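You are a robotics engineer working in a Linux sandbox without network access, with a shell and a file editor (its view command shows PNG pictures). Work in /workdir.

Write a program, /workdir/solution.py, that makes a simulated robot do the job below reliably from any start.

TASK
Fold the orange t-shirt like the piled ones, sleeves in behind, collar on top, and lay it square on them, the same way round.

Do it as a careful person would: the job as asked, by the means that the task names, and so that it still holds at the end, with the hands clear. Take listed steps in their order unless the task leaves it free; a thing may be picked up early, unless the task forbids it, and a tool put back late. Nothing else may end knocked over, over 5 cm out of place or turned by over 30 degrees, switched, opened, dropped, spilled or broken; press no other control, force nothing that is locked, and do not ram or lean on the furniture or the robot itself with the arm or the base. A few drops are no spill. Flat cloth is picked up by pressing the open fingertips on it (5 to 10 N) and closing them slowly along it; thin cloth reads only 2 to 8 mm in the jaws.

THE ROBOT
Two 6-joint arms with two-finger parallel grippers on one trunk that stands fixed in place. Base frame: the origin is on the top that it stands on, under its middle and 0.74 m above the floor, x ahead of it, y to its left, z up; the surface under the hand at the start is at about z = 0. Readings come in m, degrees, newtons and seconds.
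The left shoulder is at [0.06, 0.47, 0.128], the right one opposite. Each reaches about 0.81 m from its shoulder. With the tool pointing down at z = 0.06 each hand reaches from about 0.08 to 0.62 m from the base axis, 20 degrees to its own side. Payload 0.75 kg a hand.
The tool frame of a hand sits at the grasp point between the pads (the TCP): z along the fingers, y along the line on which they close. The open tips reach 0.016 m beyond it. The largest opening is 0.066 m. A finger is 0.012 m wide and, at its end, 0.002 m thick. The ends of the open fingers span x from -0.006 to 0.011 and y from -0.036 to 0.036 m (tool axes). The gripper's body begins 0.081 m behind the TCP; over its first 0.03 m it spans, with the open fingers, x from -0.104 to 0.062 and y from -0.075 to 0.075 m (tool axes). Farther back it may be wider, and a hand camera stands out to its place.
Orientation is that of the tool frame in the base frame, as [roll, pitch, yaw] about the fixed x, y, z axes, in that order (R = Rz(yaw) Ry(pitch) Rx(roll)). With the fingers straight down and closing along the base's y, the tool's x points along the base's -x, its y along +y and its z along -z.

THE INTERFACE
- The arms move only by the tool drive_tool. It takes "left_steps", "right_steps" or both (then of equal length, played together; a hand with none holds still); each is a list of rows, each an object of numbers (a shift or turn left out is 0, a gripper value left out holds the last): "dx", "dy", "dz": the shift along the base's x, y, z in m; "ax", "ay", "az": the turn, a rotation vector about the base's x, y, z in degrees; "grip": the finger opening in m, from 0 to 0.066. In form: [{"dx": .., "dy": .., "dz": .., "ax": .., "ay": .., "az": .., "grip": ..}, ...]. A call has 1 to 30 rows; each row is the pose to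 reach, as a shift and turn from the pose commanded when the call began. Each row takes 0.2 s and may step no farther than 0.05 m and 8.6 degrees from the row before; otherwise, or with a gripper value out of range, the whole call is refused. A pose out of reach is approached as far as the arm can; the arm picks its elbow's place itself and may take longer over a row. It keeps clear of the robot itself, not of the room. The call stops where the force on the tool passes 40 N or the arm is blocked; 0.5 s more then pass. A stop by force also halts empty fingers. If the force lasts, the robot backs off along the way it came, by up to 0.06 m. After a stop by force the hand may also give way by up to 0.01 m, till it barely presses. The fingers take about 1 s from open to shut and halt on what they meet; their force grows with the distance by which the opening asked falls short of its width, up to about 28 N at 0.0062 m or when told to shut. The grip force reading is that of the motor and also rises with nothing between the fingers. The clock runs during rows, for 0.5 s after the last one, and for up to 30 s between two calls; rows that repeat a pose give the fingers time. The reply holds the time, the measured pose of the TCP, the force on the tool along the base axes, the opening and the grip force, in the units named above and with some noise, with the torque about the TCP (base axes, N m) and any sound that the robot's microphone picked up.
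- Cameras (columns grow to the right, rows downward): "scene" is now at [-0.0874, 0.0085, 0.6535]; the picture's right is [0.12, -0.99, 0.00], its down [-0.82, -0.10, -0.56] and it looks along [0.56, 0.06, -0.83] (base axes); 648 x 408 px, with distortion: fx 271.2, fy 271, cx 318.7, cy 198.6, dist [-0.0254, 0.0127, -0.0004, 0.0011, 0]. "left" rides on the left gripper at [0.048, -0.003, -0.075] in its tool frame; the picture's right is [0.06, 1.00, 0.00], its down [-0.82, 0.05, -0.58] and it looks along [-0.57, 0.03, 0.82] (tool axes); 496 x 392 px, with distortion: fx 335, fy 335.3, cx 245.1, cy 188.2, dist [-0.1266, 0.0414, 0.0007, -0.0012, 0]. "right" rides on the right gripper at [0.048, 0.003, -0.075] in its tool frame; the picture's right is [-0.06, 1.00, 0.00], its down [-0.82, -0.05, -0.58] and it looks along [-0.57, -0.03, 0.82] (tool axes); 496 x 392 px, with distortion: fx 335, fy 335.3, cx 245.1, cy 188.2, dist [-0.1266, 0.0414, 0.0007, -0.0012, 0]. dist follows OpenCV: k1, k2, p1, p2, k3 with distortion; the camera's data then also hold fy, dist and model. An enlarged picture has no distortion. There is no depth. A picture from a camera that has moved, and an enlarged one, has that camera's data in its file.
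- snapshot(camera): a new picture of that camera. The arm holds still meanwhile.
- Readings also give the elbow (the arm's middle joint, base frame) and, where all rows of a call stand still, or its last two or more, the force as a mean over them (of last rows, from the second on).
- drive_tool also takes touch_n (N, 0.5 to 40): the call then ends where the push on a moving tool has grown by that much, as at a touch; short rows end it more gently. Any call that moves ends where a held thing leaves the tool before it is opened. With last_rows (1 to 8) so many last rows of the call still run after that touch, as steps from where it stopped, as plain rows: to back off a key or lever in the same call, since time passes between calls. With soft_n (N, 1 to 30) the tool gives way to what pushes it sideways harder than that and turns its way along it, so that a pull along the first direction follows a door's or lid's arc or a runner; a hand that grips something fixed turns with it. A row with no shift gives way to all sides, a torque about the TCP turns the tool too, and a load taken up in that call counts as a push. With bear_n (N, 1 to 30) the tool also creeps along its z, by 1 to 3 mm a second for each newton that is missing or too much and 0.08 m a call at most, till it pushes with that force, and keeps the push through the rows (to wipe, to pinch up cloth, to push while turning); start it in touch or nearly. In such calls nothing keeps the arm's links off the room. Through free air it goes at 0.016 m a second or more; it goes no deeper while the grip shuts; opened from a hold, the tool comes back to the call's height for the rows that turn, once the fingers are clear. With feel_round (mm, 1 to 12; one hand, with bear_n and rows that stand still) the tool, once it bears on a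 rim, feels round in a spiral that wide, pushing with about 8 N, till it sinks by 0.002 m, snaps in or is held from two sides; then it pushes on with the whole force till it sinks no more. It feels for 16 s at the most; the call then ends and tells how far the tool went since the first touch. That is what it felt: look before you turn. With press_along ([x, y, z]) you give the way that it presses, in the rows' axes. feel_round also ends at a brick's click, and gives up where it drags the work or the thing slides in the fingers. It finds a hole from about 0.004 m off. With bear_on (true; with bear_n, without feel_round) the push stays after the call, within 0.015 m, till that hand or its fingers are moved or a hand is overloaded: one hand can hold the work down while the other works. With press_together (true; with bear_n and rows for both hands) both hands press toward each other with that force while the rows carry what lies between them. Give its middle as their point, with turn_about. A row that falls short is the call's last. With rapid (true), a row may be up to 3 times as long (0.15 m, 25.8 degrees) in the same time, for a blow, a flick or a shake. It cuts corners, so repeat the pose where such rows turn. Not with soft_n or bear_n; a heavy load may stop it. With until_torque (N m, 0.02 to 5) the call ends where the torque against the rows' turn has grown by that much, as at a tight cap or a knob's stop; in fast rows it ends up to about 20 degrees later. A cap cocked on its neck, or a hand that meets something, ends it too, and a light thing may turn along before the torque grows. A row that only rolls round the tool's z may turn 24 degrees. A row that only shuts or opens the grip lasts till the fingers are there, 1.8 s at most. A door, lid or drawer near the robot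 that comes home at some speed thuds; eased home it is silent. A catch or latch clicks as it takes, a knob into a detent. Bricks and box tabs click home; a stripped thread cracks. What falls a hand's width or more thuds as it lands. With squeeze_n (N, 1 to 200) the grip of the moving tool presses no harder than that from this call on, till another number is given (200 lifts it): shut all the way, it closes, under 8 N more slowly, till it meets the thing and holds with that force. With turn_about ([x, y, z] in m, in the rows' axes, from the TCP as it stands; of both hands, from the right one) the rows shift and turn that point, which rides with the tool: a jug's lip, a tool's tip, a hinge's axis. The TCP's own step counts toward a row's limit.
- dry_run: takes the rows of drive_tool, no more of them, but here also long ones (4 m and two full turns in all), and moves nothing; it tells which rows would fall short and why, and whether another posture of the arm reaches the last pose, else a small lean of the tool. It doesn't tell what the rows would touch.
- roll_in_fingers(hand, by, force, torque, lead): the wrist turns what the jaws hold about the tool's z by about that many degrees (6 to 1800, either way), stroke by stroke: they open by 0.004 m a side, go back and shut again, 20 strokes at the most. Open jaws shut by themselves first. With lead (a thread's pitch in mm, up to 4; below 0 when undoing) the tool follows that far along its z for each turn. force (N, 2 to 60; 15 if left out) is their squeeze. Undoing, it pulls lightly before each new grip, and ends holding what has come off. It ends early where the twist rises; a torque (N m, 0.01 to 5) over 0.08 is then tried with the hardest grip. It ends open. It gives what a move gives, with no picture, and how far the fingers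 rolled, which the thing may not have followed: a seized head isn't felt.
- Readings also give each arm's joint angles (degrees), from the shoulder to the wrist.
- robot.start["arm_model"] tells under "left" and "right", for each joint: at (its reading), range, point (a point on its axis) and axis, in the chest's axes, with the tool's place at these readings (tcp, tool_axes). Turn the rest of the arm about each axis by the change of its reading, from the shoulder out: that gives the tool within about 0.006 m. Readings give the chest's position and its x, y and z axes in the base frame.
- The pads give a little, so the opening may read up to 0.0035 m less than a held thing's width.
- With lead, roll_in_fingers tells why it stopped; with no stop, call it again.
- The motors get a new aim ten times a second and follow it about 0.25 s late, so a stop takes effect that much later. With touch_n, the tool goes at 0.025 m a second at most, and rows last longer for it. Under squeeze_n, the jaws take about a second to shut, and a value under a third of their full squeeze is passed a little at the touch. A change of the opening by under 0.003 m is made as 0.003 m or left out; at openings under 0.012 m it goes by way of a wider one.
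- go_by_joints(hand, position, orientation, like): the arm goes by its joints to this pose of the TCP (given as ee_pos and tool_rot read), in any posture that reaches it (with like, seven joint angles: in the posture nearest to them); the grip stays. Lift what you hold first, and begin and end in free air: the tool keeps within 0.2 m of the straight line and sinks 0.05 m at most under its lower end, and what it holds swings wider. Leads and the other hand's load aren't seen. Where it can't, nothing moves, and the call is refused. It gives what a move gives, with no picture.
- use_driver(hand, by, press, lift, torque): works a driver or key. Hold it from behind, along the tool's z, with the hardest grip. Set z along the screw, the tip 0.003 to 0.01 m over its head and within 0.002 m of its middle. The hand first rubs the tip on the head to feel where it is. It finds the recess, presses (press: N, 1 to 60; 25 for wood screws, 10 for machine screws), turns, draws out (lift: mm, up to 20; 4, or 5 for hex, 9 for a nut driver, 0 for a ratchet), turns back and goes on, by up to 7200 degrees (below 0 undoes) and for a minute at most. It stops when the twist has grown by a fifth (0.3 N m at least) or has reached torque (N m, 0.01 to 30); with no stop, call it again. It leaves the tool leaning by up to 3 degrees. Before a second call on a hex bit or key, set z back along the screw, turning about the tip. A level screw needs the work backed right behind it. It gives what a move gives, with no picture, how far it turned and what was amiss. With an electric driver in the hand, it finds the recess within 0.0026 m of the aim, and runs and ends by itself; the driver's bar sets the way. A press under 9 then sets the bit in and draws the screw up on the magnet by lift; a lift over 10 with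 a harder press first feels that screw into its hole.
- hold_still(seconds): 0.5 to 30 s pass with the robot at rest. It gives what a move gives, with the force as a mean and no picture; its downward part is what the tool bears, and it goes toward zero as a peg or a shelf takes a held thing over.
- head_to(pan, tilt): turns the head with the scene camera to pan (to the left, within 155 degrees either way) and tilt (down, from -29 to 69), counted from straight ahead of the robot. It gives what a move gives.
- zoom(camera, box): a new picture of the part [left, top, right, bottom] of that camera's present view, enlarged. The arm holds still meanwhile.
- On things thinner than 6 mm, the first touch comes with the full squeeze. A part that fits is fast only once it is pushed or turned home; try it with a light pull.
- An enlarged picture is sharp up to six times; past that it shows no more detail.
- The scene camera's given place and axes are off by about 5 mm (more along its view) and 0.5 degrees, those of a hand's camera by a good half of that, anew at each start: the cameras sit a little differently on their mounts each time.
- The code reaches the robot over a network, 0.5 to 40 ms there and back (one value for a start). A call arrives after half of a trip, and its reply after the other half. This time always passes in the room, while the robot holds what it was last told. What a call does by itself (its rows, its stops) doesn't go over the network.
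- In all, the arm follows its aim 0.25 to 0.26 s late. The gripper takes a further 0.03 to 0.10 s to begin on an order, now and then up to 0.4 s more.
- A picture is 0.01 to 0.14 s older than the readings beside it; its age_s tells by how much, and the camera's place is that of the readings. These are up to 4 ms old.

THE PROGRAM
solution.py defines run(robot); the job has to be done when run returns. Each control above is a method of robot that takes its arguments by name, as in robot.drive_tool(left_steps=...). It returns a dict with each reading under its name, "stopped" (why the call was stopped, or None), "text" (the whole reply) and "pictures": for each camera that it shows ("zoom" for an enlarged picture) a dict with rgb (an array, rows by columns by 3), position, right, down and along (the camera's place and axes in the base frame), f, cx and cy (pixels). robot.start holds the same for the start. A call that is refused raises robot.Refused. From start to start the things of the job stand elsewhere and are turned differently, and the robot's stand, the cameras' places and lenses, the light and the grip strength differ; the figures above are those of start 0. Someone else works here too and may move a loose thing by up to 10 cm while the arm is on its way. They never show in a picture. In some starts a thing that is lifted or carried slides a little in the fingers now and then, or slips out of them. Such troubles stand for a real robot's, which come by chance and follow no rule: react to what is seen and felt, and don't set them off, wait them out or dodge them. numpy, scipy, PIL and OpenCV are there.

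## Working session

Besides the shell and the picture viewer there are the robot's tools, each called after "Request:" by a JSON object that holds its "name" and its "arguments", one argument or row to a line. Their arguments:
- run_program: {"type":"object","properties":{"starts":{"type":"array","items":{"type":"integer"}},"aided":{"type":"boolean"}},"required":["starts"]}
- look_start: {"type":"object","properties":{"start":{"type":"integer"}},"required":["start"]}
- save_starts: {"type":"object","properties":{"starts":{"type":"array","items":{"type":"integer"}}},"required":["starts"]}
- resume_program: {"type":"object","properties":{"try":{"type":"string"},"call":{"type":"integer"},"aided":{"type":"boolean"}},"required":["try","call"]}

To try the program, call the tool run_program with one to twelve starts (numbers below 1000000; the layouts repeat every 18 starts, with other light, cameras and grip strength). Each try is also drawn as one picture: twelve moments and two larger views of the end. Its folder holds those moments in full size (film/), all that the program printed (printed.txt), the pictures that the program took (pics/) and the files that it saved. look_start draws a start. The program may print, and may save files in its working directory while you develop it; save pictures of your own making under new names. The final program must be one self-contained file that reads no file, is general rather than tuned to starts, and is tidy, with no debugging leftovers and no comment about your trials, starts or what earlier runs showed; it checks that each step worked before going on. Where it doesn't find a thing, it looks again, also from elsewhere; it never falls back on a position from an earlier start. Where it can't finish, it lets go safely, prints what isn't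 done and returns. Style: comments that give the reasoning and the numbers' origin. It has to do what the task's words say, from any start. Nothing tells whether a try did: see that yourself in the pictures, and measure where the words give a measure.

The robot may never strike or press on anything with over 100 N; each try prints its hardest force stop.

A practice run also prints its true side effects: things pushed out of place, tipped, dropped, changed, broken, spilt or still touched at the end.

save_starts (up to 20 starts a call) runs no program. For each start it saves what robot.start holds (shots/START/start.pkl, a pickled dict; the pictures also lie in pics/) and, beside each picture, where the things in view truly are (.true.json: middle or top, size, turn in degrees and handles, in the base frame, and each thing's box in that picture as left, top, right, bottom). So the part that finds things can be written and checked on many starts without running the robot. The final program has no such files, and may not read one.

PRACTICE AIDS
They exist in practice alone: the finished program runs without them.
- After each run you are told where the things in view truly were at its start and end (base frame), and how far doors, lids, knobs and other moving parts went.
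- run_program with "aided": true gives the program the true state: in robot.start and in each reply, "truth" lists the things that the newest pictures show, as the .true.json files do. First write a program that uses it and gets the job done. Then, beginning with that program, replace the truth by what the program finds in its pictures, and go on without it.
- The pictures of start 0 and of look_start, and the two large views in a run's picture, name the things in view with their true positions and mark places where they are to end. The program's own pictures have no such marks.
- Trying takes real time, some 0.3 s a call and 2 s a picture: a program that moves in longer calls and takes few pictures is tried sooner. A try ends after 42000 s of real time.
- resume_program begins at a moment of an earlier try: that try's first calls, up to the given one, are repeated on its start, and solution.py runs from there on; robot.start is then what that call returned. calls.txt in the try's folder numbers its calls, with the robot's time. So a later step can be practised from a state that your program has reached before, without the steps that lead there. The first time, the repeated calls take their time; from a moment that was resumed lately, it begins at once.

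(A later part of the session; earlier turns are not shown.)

View /workdir/view/g.png

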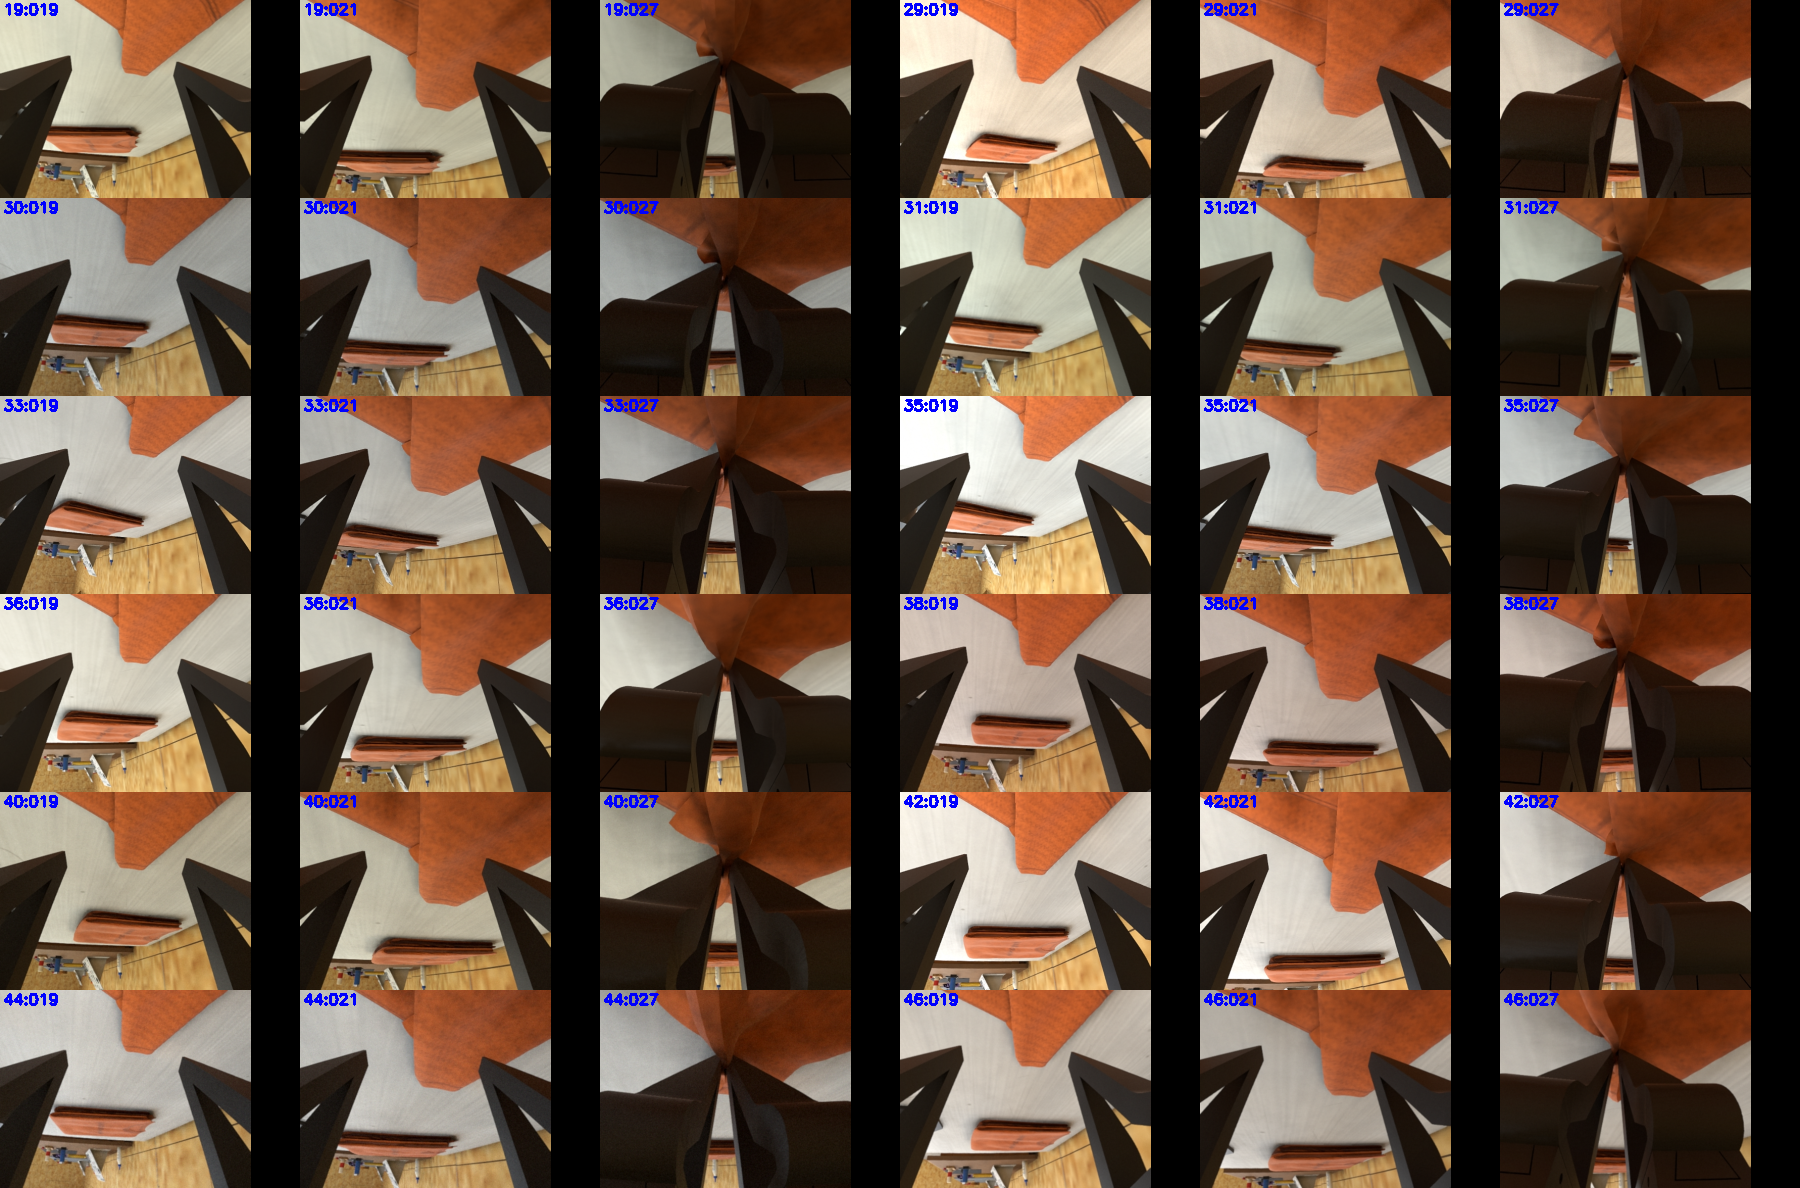

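```bash
cd /workdir && wc -l dev/sol.py && sed -n 1,420p dev/sol.py
```

```text
1003 dev/sol.py
"""Fold the loose t-shirt like the piled ones and lay it square on them.

The shirt is hung by one long side and laid out on its front, both sides are folded in over its back and the hem is folded up. The
packet is then lifted by its folded end and laid over onto the pile, which brings the collar on top. Only one hand reaches the pile
where it stands, so it is pushed to where both do, and pushed back afterwards.

Lengths are in metres and angles in degrees, in the base frame unless a Frame is named.
"""
import re

import cv2
import numpy as np
from scipy import ndimage, optimize
from scipy.spatial.transform import Rotation, Slerp

HANDS = ('left', 'right')
UP = np.array([0.0, 0.0, 1.0])
PRESS_DOWN = [0, 0, -1]

# The arm, from its description and its model: TCP to fingertips, TCP to wrist, the length of a link, and the farthest that the wrist
# may be from the shoulder with the elbow still a little bent.
TIP, WRIST, LINK, REACH = 0.016, 0.2, 0.303, 0.575

P = dict(s=0.135, far_u=0.28, far_turn=0.5, apex=0.44, top_pull=1.05, hem_deep=0.026, short=0.056, deep=0.036, sweep=0.035, press=7,
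         hem_sweep=0.03, fold_tilt=12, over=0.014, beyond=0.025, end_tilt=18, thin_tilt=2.5, droop=0.05, first=0.38, foot_loop=1,
         lift=0.0, taut=0.0, extra=0.02, yaw=-90, strip=0.264)

# Outlines as the scene camera sees them. LOOSE: the shirt as it is left lying, in three panels with its back up; the origin is its
# right shoulder. PILED: a folded shirt about its middle, x toward the collar. HEAD: how far the shirt's upper edge lies below the
# collar's tips, by distance from the centre line.
LOOSE = np.array([(0.122, -0.158), (0.151, -0.142), (0.125, 0.334), (0.111, 0.421), (0.103, 0.580), (0.080, 0.584),
                  (-0.033, 0.490), (-0.019, 0.445), (-0.146, 0.432), (-0.140, -0.073), (0.055, -0.096), (0.095, -0.151)])
PILED = np.array([(0.163, 0.084), (0.146, 0.102), (0.142, 0.13), (0.132, 0.137), (-0.182, 0.134), (-0.182, -0.138), (0.135, -0.141),
                  (0.145, -0.133), (0.149, -0.08), (0.165, -0.063), (0.152, -0.03), (0.148, 0.01), (0.151, 0.05)])
HEAD = np.array([(0.04, 0.022), (0.077, 0.0), (0.093, 0.017), (0.14, 0.036)])
PILE_HALF = np.array([0.186, 0.143])
PILE_TOP = 0.039
PILE_FOOT = -0.182
SHIRT_LENGTH = 0.69


class Failed(Exception):
    """The job cannot go on."""


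class Again(Failed):
    """The step went wrong in a way that letting go and looking again may cure."""


def note(*a):
    print(*a)


def unit(angle):
    return np.array([np.cos(np.radians(angle)), np.sin(np.radians(angle))])


def azimuth(v):
    return float(np.degrees(np.arctan2(v[1], v[0])))


def wrap(angle):
    return (angle + 180.0) % 360.0 - 180.0


def at(xy, z):
    return np.array([xy[0], xy[1], z])


class Frame:
    """A place and a turn on the table."""

    def __init__(self, origin, angle):
        self.origin, self.angle = np.array(origin[:2], float), float(angle)
        self.x, self.y = unit(angle), unit(angle + 90)

    def world(self, p):
        return self.origin + np.asarray(p, float) @ np.array([self.x, self.y])

    def local(self, p):
        return (np.asarray(p, float)[..., :2] - self.origin) @ np.array([self.x, self.y]).T

    def toward(self, other, part):
        return Frame(self.origin + part * (other.origin - self.origin), self.angle + part * wrap(other.angle - self.angle))

    def near(self, other, distance, angle):
        return np.linalg.norm(other.origin - self.origin) < distance and abs(wrap(other.angle - self.angle)) < angle

    def __repr__(self):
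        return f'Frame({np.round(self.origin, 3)}, {self.angle:.1f})'


# ---------------------------------------------------------------- seeing

def project(cam, points):
    """Pixels of points in the base frame; far outside the picture for those that the lens cannot see."""
    d = points - cam['position']
    depth = d @ cam['along']
    depth = np.where(depth > 0.01, depth, np.nan)
    x, y = d @ cam['right'] / depth, d @ cam['down'] / depth
    r2 = x * x + y * y
    if 'dist' in cam:
        k1, k2, p1, p2, k3 = cam['dist']
        s = np.where(r2 < 3.0, 1 + k1 * r2 + k2 * r2 ** 2 + k3 * r2 ** 3, np.nan)
        x, y = x * s + 2 * p1 * x * y + p2 * (r2 + 2 * x * x), y * s + p1 * (r2 + 2 * y * y) + 2 * p2 * x * y
    uv = np.stack([cam['f'] * x + cam['cx'], cam.get('fy', cam['f']) * y + cam['cy']], -1)
    return np.nan_to_num(uv, nan=-100.0).astype(np.float32)


class Plan:
    """A picture redrawn as a map of the level plane at height z, each cell being cloth, bare or unseen."""

    def __init__(self, cam, z, low=(-0.05, -1.0), high=(0.8, 0.9), step=0.002):
        self.z, self.low, self.step, self.eye = z, np.array(low, float), step, np.array(cam['position'][:2])
        x, y = np.meshgrid(np.arange(low[0], high[0], step), np.arange(low[1], high[1], step), indexing='ij')
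        self.xy = np.stack([x, y], -1)
        uv = project(cam, np.stack([x, y, np.full_like(x, z)], -1))
        smooth = cv2.GaussianBlur(cam['rgb'].astype(np.float32), (0, 0), 0.8)
        rgb = cv2.remap(smooth, uv[..., 0], uv[..., 1], cv2.INTER_LINEAR)
        # The robot is black, so dark cells count as unseen. The weights of the logarithms sum to zero, which cancels the light's
        # strength, and they put the grey table and the yellow wall on the same side, away from orange.
        self.seen = rgb.max(-1) > 0.42 * np.percentile(smooth.max(-1), 90)
        self.cloth = self.seen & (np.log(rgb + 8) @ [1.0, -1.5, 0.5] > 0.12)

    def index(self, p):
        i = np.rint((np.asarray(p) - self.low) / self.step).astype(int)
        return tuple(np.clip(i[..., k], 0, self.seen.shape[k] - 1) for k in (0, 1))

    def blobs(self):
        """Masks of the patches of cloth that cover a fifth of a folded shirt or more."""
        labels, count = ndimage.label(ndimage.binary_opening(self.cloth, iterations=1))
        areas = np.bincount(labels.ravel()) * self.step ** 2
        return [ndimage.binary_fill_holes(labels == k) for k in range(1, count + 1) if areas[k] > 0.02]

    def rim(self, mask, facing=None):
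        """Points of the outline that no arm hides; with facing, only those that face the camera or only those that do not."""
        hidden = ndimage.binary_dilation(ndimage.binary_opening(~self.seen & ~mask, iterations=3), iterations=4)
        rim = mask & ~ndimage.binary_erosion(mask) & ~hidden
        if facing is not None:
            inward = np.stack(np.gradient(ndimage.gaussian_filter(mask.astype(float), 4)), -1)
            rim &= ((inward * (self.xy - self.eye)).sum(-1) > 0) == facing
        return self.xy[rim]

    def edge(self, p, out, inside=0.04, outside=0.05, mask=None):
        """How far from p, along out, the cloth ends; None unless bare table is seen just beyond it or beyond its shadow."""
        mask = self.cloth if mask is None else mask
        t = np.arange(outside, -inside, -0.001)
        found = []
        for side in (-0.004, 0.0, 0.004):
            i = self.index(p + side * np.array([-out[1], out[0]]) + t[:, None] * out)
            on, bare = mask[i], self.seen[i] & ~mask[i]
            starts = [k for k in range(4, len(t) - 5) if on[k:k + 5].all() and not on[k - 1]]
            if starts and bare[max(0, starts[0] - 18):starts[0]].sum() >= 3:
                found.append(t[starts[0]])
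        return float(np.median(found)) if len(found) >= 2 else None


def outline_distance(polygon, points):
    a, b = polygon, np.roll(polygon, -1, 0)
    d = points[:, None] - a
    t = np.clip((d * (b - a)).sum(-1) / ((b - a) ** 2).sum(-1), 0, 1)
    return np.linalg.norm(d - t[..., None] * (b - a), axis=-1).min(1)


def fit_outline(polygon, rim, angles, centre, weight=1.0):
    """The Frame that lays the polygon on the rim's points, and the share of them that then lie on it."""
    if len(rim) < 50:
        return None, 0.0
    some = slice(None, None, max(1, len(rim) // 300))
    rim, weight = rim[some], np.broadcast_to(weight, len(rim))[some]
    distance = lambda q: outline_distance(polygon, Frame(q, q[2] * 100).local(rim))
    middle = (polygon.max(0) + polygon.min(0)) / 2
    fits = [optimize.least_squares(lambda q: weight * distance(q), [*(centre - Frame((0, 0), angle).world(middle)), angle / 100],
                                   loss='soft_l1', f_scale=0.004, max_nfev=40) for angle in angles]
    # A fit that has turned far from all the angles tried has matched the wrong sides.
    best = min(fits, key=lambda fit: (np.abs(np.array(angles) - 100 * fit.x[2]).min() > 20, fit.cost)).x
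    return Frame(best, wrap(best[2] * 100)), float(np.average(distance(best) < 0.012, weights=weight))


def fit_line(t, value):
    """A straight line through most of the values, leaving out the worst."""
    keep = np.ones(len(t), bool)
    for _ in range(4):
        line = np.polyfit(t[keep], value[keep], 1)
        error = np.abs(np.polyval(line, t) - value)
        keep = error <= max(0.004, np.percentile(error, 70))
    return line


class Shape:
    """The shirt lying flat, at any stage of folding. Its frame's y points to the collar; low and high are the lines of its sides."""

    def __init__(self, plan, mask, collar_about, straight):
        self.plan, self.mask, self.straight = plan, mask, straight
        self.points = plan.xy[mask]
        box = cv2.minAreaRect((self.points * 1000).astype(np.float32))
        if min(box[1]) < 220:
            raise Failed('the shirt is bunched up')
        self.frame = Frame(self.points.mean(0), collar_about - 90 + ((box[2] - collar_about + 45) % 90 - 45))
        for _ in range(2):
            self.measure()
            self.frame = Frame(self.frame.origin, self.frame.angle - np.degrees(np.arctan((self.low[0] + self.high[0]) / 2)))
        self.measure()

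    def profile(self, axis):
        """Stations 4 mm apart along one axis, with the cloth's least and greatest reach along the other."""
        q = self.frame.local(self.points)
        cell = np.rint(q[:, axis] / 0.004).astype(int)
        cells = np.unique(cell)
        return cells * 0.004, ndimage.minimum(q[:, 1 - axis], cell, cells), ndimage.maximum(q[:, 1 - axis], cell, cells)

    def measure(self):
        y, low, high = self.profile(1)
        body = (y > y[0] + 0.04) & (y < y[-1] - 0.08)
        # While the far sleeve is still spread, that side is straight only up to the armpit.
        part = body & (y < y[0] + self.straight)
        self.low, self.high = fit_line(y[body], low[body]), fit_line(y[part], high[part])
        x, foot, head = self.profile(0)
        self.foot = float(np.median(foot))
        self.area = len(self.points) * self.plan.step ** 2
        # The collar is the pair of peaks, 0.154 apart as in HEAD, that stands highest and has the deepest dip between.
        gap = round(0.154 / 0.004)
        peak = ndimage.maximum_filter1d(head, 5)
        score = [peak[k] + peak[k + gap] - np.median(head[k + 8:k + gap - 8]) for k in range(len(x) - gap)]
        k = int(np.argmax(ndimage.uniform_filter1d(np.array(score), 5, mode='nearest')))
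        self.collar = np.array([(x[k] + x[k + gap]) / 2, (peak[k] + peak[k + gap]) / 2])
        self.notch = float(self.collar[1] - np.median(head[k + 8:k + gap - 8]))
        self.length = self.collar[1] - self.foot

    def side(self, sign, y):
        return float(np.polyval(self.high if sign > 0 else self.low, y))

    def width(self, y):
        return self.side(1, y) - self.side(-1, y)

    def outward(self, sign):
        slope = (self.high if sign > 0 else self.low)[0]
        return sign * unit(self.frame.angle - np.degrees(np.arctan(slope)))

    def edge_point(self, sign, y):
        p = self.frame.world((self.side(sign, y), y))
        out = self.outward(sign)
        return p + (self.plan.edge(p, out, mask=self.mask) or 0.0) * out

    def corner(self, sign):
        """The y at which the foot end meets one side."""
        p = self.edge_point(sign, self.foot + 0.03) - 0.024 * self.outward(sign)
        return self.frame.local(p - (self.plan.edge(p, -self.frame.y, 0.04, 0.1, self.mask) or 0.03) * self.frame.y)[1]

    def __repr__(self):
        c = self.collar
        return (f'Shape {self.frame} length {self.length:.3f} widths {self.width(c[1] - 0.06):.3f} {self.width(self.foot + 0.02):.3f} '
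                f'collar->low {c[0] - self.side(-1, c[1] - 0.06):.3f} ->high {self.side(1, c[1] - 0.06) - c[0]:.3f} notch {self.notch:.3f} area {self.area:.3f}')


# ---------------------------------------------------------------- moving

def pointing(yaw):
    """Fingers straight down, the gripper's long side toward yaw and its camera on the other."""
    return Rotation.from_euler('z', yaw, degrees=True) * Rotation.from_euler('y', 180, degrees=True)


def leaned(rot, tilt, toward):
    """rot, tilted so that the fingertips lead in the direction toward."""
    return Rotation.from_rotvec(np.radians(tilt) * at(unit(toward - 90), 0)) * rot


def tcp(tip, rot):
    return tip - rot.apply(TIP * UP), rot


# All the ways in which the tool may be swung off a wished orientation without rolling it, and where its z then points.
SWINGS = np.stack(np.meshgrid(np.arange(-132, 133, 3), np.arange(-99, 100, 3), [0]), -1).reshape(-1, 3)
SWUNG = Rotation.from_rotvec(SWINGS, degrees=True).apply(UP)


class Arms:
    """Both arms, driven through poses given as (TCP position, Rotation)."""

    def __init__(self, robot):
        self.robot, self.last = robot, robot.start
        chest = np.array(robot.start['chest position'])
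        self.shoulder = {h: chest + robot.start['arm_model'][h]['point'][1] for h in HANDS}

    def pos(self, hand):
        return np.array(self.last[hand + '_ee_pos'], float)

    def rot(self, hand):
        return Rotation.from_euler('xyz', self.last[hand + '_tool_rot'], degrees=True)

    def width(self, hand):
        return self.last[hand + '_width']

    def push(self, hand):
        return self.last[hand + '_wrist_force'][2]

    def tip(self, hand):
        return self.pos(hand) + self.rot(hand).apply(TIP * UP)

    def strain(self, hand, tip, along):
        """By how many mm and degrees a pose exceeds the arm's reach and the wrist's bend (22 keeps it off its singular pose)."""
        wrist = tip - (WRIST + TIP) * along - self.shoulder[hand]
        far, flat = np.linalg.norm(wrist, axis=-1), np.linalg.norm(wrist[..., :2], axis=-1)
        slope = np.arctan2(wrist[..., 2], flat) - np.arccos(np.minimum(1.0, far / (2 * LINK)))
        cosine = np.cos(slope) * (wrist * along)[..., :2].sum(-1) / flat + np.sin(slope) * along[..., 2]
        bend = np.degrees(np.arccos(np.clip(cosine, -1, 1)))
        return np.maximum(0.0, far - REACH) * 1000 + np.maximum(0.0, bend - 116) + np.maximum(0.0, 22 - bend)

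    def pose(self, hand, tip, wish, stiff=(1, 3)):
        """The reachable pose with the fingertips at tip that is nearest to wish; stiff prices swings about the tool's x and y."""
        cost = 5 * self.strain(hand, tip, SWUNG @ wish.as_matrix().T) + np.linalg.norm(SWINGS[:, :2] * stiff, axis=1)
        return tcp(tip, wish * Rotation.from_rotvec(SWINGS[np.argmin(cost)], degrees=True))

    def touching(self, hand, xy, wish):
        """An orientation for xy on the table, swung only about the line of the fingertips, so that both still touch."""
        rot = self.pose(hand, at(xy, 0.04), wish, (1000, 1))[1]
        along = rot.apply(UP)
        if self.strain(hand, at(xy, 0.04), along) > 15 or along[2] > -0.55:
            raise Failed('the shirt is out of reach')
        return rot

    def shifted(self, hands, shift):
        return {h: self.pose(h, self.tip(h) + shift, self.rot(h), (1, 1)) for h in hands}

    def drive(self, rows, **options):
        try:
            self.last = self.robot.drive_tool(**{h + '_steps': r for h, r in rows.items()}, **options)
        except self.robot.Refused as refusal:
            note('  REFUSED', refusal)
            self.last = dict(self.robot.hold_still(seconds=0.5), stopped=str(refusal))
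        return self.last['stopped']

    def still(self, hands, rows, **options):
        return self.drive({h: rows for h in hands}, **options)

    def rows(self, path, speed):
        """Rows from the measured pose through the path's stops, each with the number of stops that are done after it.

        The robot adds them to the commanded pose, which takes out the sag that the soft joints have just now.
        """
        start = now = {h: (self.pos(h), self.rot(h)) for h in path[0]}
        for k, stop in enumerate(path):
            # A row lasts 0.2 s and may turn 8.6 degrees.
            count = max(max(np.linalg.norm(stop[h][0] - now[h][0]) / (0.2 * speed),
                            np.degrees((stop[h][1] * now[h][1].inv()).magnitude()) / 8.0) for h in now)
            turn = {h: Slerp([0, 1], Rotation.concatenate([now[h][1], stop[h][1]])) for h in now}
            for f in np.linspace(0, 1, max(1, int(np.ceil(count))) + 1)[1:]:
                values = {h: (*(now[h][0] + f * (stop[h][0] - now[h][0]) - start[h][0]),
                              *(turn[h](f) * start[h][1].inv()).as_rotvec(degrees=True)) for h in now}
                yield k + int(f), {h: dict(zip(('dx', 'dy', 'dz', 'ax', 'ay', 'az'), map(float, v))) for h, v in values.items()}
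            now = stop

    def follow(self, path, speed=0.2, grip=None, **options):
        """Go through the path's stops (a pose for each moving hand); returns why the robot stopped, or None."""
        fingers = {} if grip is None else {'grip': grip}
        fell_short = False
        while path:
            done, rows = zip(*list(self.rows(path, speed))[:30])
            if self.drive({h: [{**row[h], **fingers} for row in rows] for h in path[0]}, **options):
                return self.last['stopped']
            # A row out of reach ends the call. Its stop is tried once more from there, and then left out.
            short = re.search(r'out of reach[^\n]*?row (\d+)', self.last['text'])
            reached = done[min(int(short[1]), len(done)) - 1] if short else done[-1]
            path = path[max(reached, 1 if short and fell_short else 0):]
            fell_short = bool(short)
        return None


# ---------------------------------------------------------------- steering the pile

def arc(pose, length, bend):
    """Where a pile at (x, y, angle) ends when it is pushed sideways by length (to its left if above 0), bending by radians a metre.

    Its side stays flush with the two fingertips, so it runs like a cart and has to be steered like one.
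    """
    turn = bend * length
    chord, mean = length * np.sinc(turn / 2 / np.pi), np.radians(pose[2]) + turn / 2
    return pose[0] - chord * np.sin(mean), pose[1] + chord * np.cos(mean), pose[2] + np.degrees(turn)


def crowding(pose, plate):
    """By how much a pile comes nearer than 0.135 to the middle of the right arm's plate (radius 0.115) or leaves the table."""
    c, s = np.cos(np.radians(pose[2])), np.sin(np.radians(pose[2]))
    dx, dy = plate[0] - pose[0], plate[1] - pose[1]
    gap = np.hypot(np.maximum(np.abs(dx * c + dy * s) - PILE_HALF[0], 0), np.maximum(np.abs(dy * c - dx * s) - PILE_HALF[1], 0))
    return np.maximum.reduce([0.135 - gap, pose[0] - 0.51, 0.34 - pose[0], pose[1] + 0.135, -0.72 - pose[1], 0 * gap])


def plan_push(pile, miss, plate):
    """The first of at most two arcs (length, bend) that bring miss(x, y, angle) well under 1."""
    length, bend = (g.ravel() for g in np.meshgrid(np.r_[-0.3:-0.02:0.015, 0.03:0.301:0.015, 0.0], np.linspace(-2.4, 2.4, 25)))
    start = (*pile.origin, pile.angle)
    middle = [v[:, None] for v in arc(start, length, bend)]
    # Few, short and straight pushes are the surest. Crowding is dear, beyond what the pile has where it stands.
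    price = 0.5 * (length != 0) + np.abs(length) * (0.3 + 0.1 * bend ** 2) + length ** 2
    crowded = lambda pose: np.maximum.reduce([crowding(arc(pose, f * length, bend), plate) for f in (0.25, 0.5, 0.75, 1)])
    dear = lambda pose: price + 300 * np.maximum(crowded(pose) - crowding(start, plate), 0)
    cost = dear(start) + (dear(middle) + 2 * np.maximum(miss(*arc(middle, length, bend)), 0.4)).min(1)
    k = np.argmin(np.where(length == 0, np.inf, cost))
    return float(length[k]), float(bend[k])


def around(goal, distance, angle):
    """A measure of the pile's pose that is under 1 near goal."""
    return lambda x, y, turn: np.maximum(np.hypot(x - goal.origin[0], y - goal.origin[1]) / distance, np.abs(turn - goal.angle) / angle)


def in_reach_of_both(x, y, turn):
    """Under 1 where the left hand reaches over the pile's collar and the right one, at its foot, is clear of the camera's post."""
    least, most = 0.347 + 0.0018 * turn, 0.39 + 0.004 * turn + 0.65 * (y + 0.15)
    return np.maximum.reduce([1 + (least - x) / 0.025, 1 + (x - most) / 0.025, np.abs(y + 0.162) / 0.03, np.abs(turn - 11) / 13])


# ---------------------------------------------------------------- the job

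class Grip:
    """A place on the cloth's edge to be taken between one finger on the cloth and one on the table.

    out points off the cloth there; near a corner, end points to the other edge, which is kept margin away. The inner finger lands
    deep inside. tilt raises it by the cloth's thickness, so that the outer one scrapes the table and gets under the edge.
```

```bash
cd /workdir && grep -A1 PLACED runs/015_*/log.txt | cut -c1-420; ls dev runs | head -150
```

```text
runs/015_start19/log.txt:PLACED pile Frame([ 0.409 -0.144], 15.4) []
runs/015_start19/log.txt-   top_z 0.07 neck [0.162, -0.014] corners [[0.145, 0.133], [-0.171, 0.124], [-0.18, -0.151], [0.154, -0.152]] own [[0.133, 0.046], [0.124, -0.134], [0.085, -0.049], [0.069, 0.078]]
--
runs/015_start30/log.txt:PLACED pile Frame([ 0.368 -0.606], -1.4) [([0.368, -0.608], -1.0), ([0.385, -0.618], -4.0)]
runs/015_start30/log.txt-   top_z 0.034 neck [-0.131, 0.965] corners [[0.079, 0.881], [-0.236, 0.971], [-0.2, 0.311], [0.106, 0.303]] own [[0.106, 0.303], [-0.087, 0.316], [-0.064, 0.87], [0.171, 0.779]]
--
runs/015_start31/log.txt:PLACED pile Frame([ 0.393 -0.158], 12.4) []
runs/015_start31/log.txt-   top_z 0.084 neck [0.156, 0.043] corners [[0.124, 0.159], [-0.195, 0.108], [-0.166, -0.123], [0.143, -0.162]] own [[0.103, 0.048], [0.127, -0.16], [0.089, -0.029], [0.047, 0.05]]
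--
runs/015_start33/log.txt:PLACED pile Frame([ 0.377 -0.616], -17.0) [([0.391, -0.625], -16.0), ([0.403, -0.629], -19.0)]
runs/015_start33/log.txt-   top_z 0.064 neck [-0.427, 0.867] corners [[-0.506, 0.866], [-0.331, 0.501], [-0.078, 0.38], [-0.047, 0.816]] own [[-0.078, 0.38], [-0.233, 0.675], [-0.232, 0.798], [-0.057, 0.824]]
--
runs/015_start35/log.txt:PLACED pile Frame([ 0.367 -0.167], 10.6) []
runs/015_start35/log.txt-   top_z 0.076 neck [0.166, -0.006] corners [[0.147, 0.138], [-0.175, 0.123], [-0.181, -0.117], [0.138, -0.18]] own [[0.126, 0.066], [0.121, -0.101], [0.099, -0.044], [0.064, 0.097]]
--
runs/015_start36/log.txt:PLACED pile Frame([ 0.373 -0.153], 10.8) []
runs/015_start36/log.txt-   top_z 0.076 neck [0.156, -0.009] corners [[0.152, 0.129], [-0.177, 0.128], [-0.179, -0.109], [0.128, -0.168]] own [[0.117, 0.07], [0.113, -0.157], [0.095, -0.021], [0.064, 0.098]]
--
runs/015_start38/log.txt:PLACED pile Frame([ 0.45 -0.58], 1.5) [([0.439, -0.581], 2.0), ([0.456, -0.587], -1.0)]
runs/015_start38/log.txt-   top_z 0.06 neck [-0.174, 0.904] corners [[-0.282, 0.913], [-0.164, 0.354], [0.008, 0.337], [0.141, 0.743]] own [[0.008, 0.337], [-0.061, 0.618], [-0.043, 0.819], [0.137, 0.736]]
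--
runs/015_start40/log.txt:PLACED pile Frame([ 0.43  -0.157], 17.6) []
runs/015_start40/log.txt-   top_z 0.077 neck [0.152, -0.024] corners [[0.13, 0.15], [-0.168, 0.129], [-0.188, -0.111], [0.122, -0.171]] own [[0.135, 0.079], [0.108, -0.123], [0.081, -0.03], [0.006, 0.087]]
--
runs/015_start42/log.txt:PLACED pile Frame([ 0.406 -0.152], 8.7) []
runs/015_start42/log.txt-   top_z 0.082 neck [0.147, 0.039] corners [[0.117, 0.158], [-0.194, 0.139], [-0.182, -0.118], [0.13, -0.168]] own [[0.112, 0.069], [0.125, -0.14], [0.086, -0.05], [0.042, 0.042]]
--
runs/015_start44/log.txt:PLACED pile Frame([ 0.382 -0.171], 9.4) []
runs/015_start44/log.txt-   top_z 0.075 neck [0.16, -0.023] corners [[0.148, 0.132], [-0.173, 0.139], [-0.184, -0.109], [0.143, -0.157]] own [[0.126, 0.052], [0.128, -0.137], [0.098, -0.027], [0.075, 0.084]]
--
runs/015_start46/log.txt:PLACED pile Frame([ 0.422 -0.155], 13.2) []
runs/015_start46/log.txt-   top_z 0.077 neck [0.154, 0.006] corners [[0.151, 0.122], [-0.188, 0.12], [-0.197, -0.132], [0.119, -0.17]] own [[0.12, 0.071], [0.098, -0.123], [0.075, -0.059], [0.054, 0.077]]
dev:
__pycache__
after.py
feas.py
grid.py
lib.py
loosev.py
mock.py
mont.py
ph.py
piles.py
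pushes.py
rig.py
seg0.py
seg1.py
sheet.py
sol.py
sol_007.py
sol_008.py
sol_009.py
sol_010.py
sol_012.py
sol_014.py
sol_015.py
sol_common.py
st.py
t1.py
t2.py
t3.py
t4.py
t5.py
tilts.py
tops.py
util.py
wrap_010.py
wrap_012.py
wrap_013.py
wrap_014.py
wrap_015.py

runs:
002_start1
003_start0
004_start0
005_start1
005_start14
005_start17
005_start6
005_start9
006_start1
006_start13
006_start14
006_start3
006_start6
006_start8
007_start0
007_start1
007_start13
007_start17
007_start3
007_start6
007_start8
007_start9
008_start0
008_start1
008_start13
008_start17
008_start2
008_start3
008_start6
008_start8
008_start9
009_start0
009_start1
009_start13
009_start17
009_start2
009_start3
009_start6
009_start8
009_start9
010_start0
010_start1
010_start10
010_start11
010_start17
010_start2
010_start3
010_start4
010_start6
010_start7
010_start8
010_start9
011_start0
011_start1
011_start17
011_start4
011_start6
011_start9
012_start0
012_start1
012_start10
012_start13
012_start17
012_start2
012_start3
012_start4
012_start5
012_start6
012_start8
012_start9
013_start0
013_start1
013_start10
013_start13
013_start17
013_start2
013_start3
013_start4
013_start6
013_start7
013_start8
013_start9
014_start18
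014_start19
014_start20
014_start21
014_start22
014_start23
014_start25
014_start29
014_start30
014_start31
014_start33
014_start35
015_start19
015_start29
015_start30
015_start31
015_start33
015_start35
015_start36
015_start38
015_start40
015_start42
015_start44
015_start46
```

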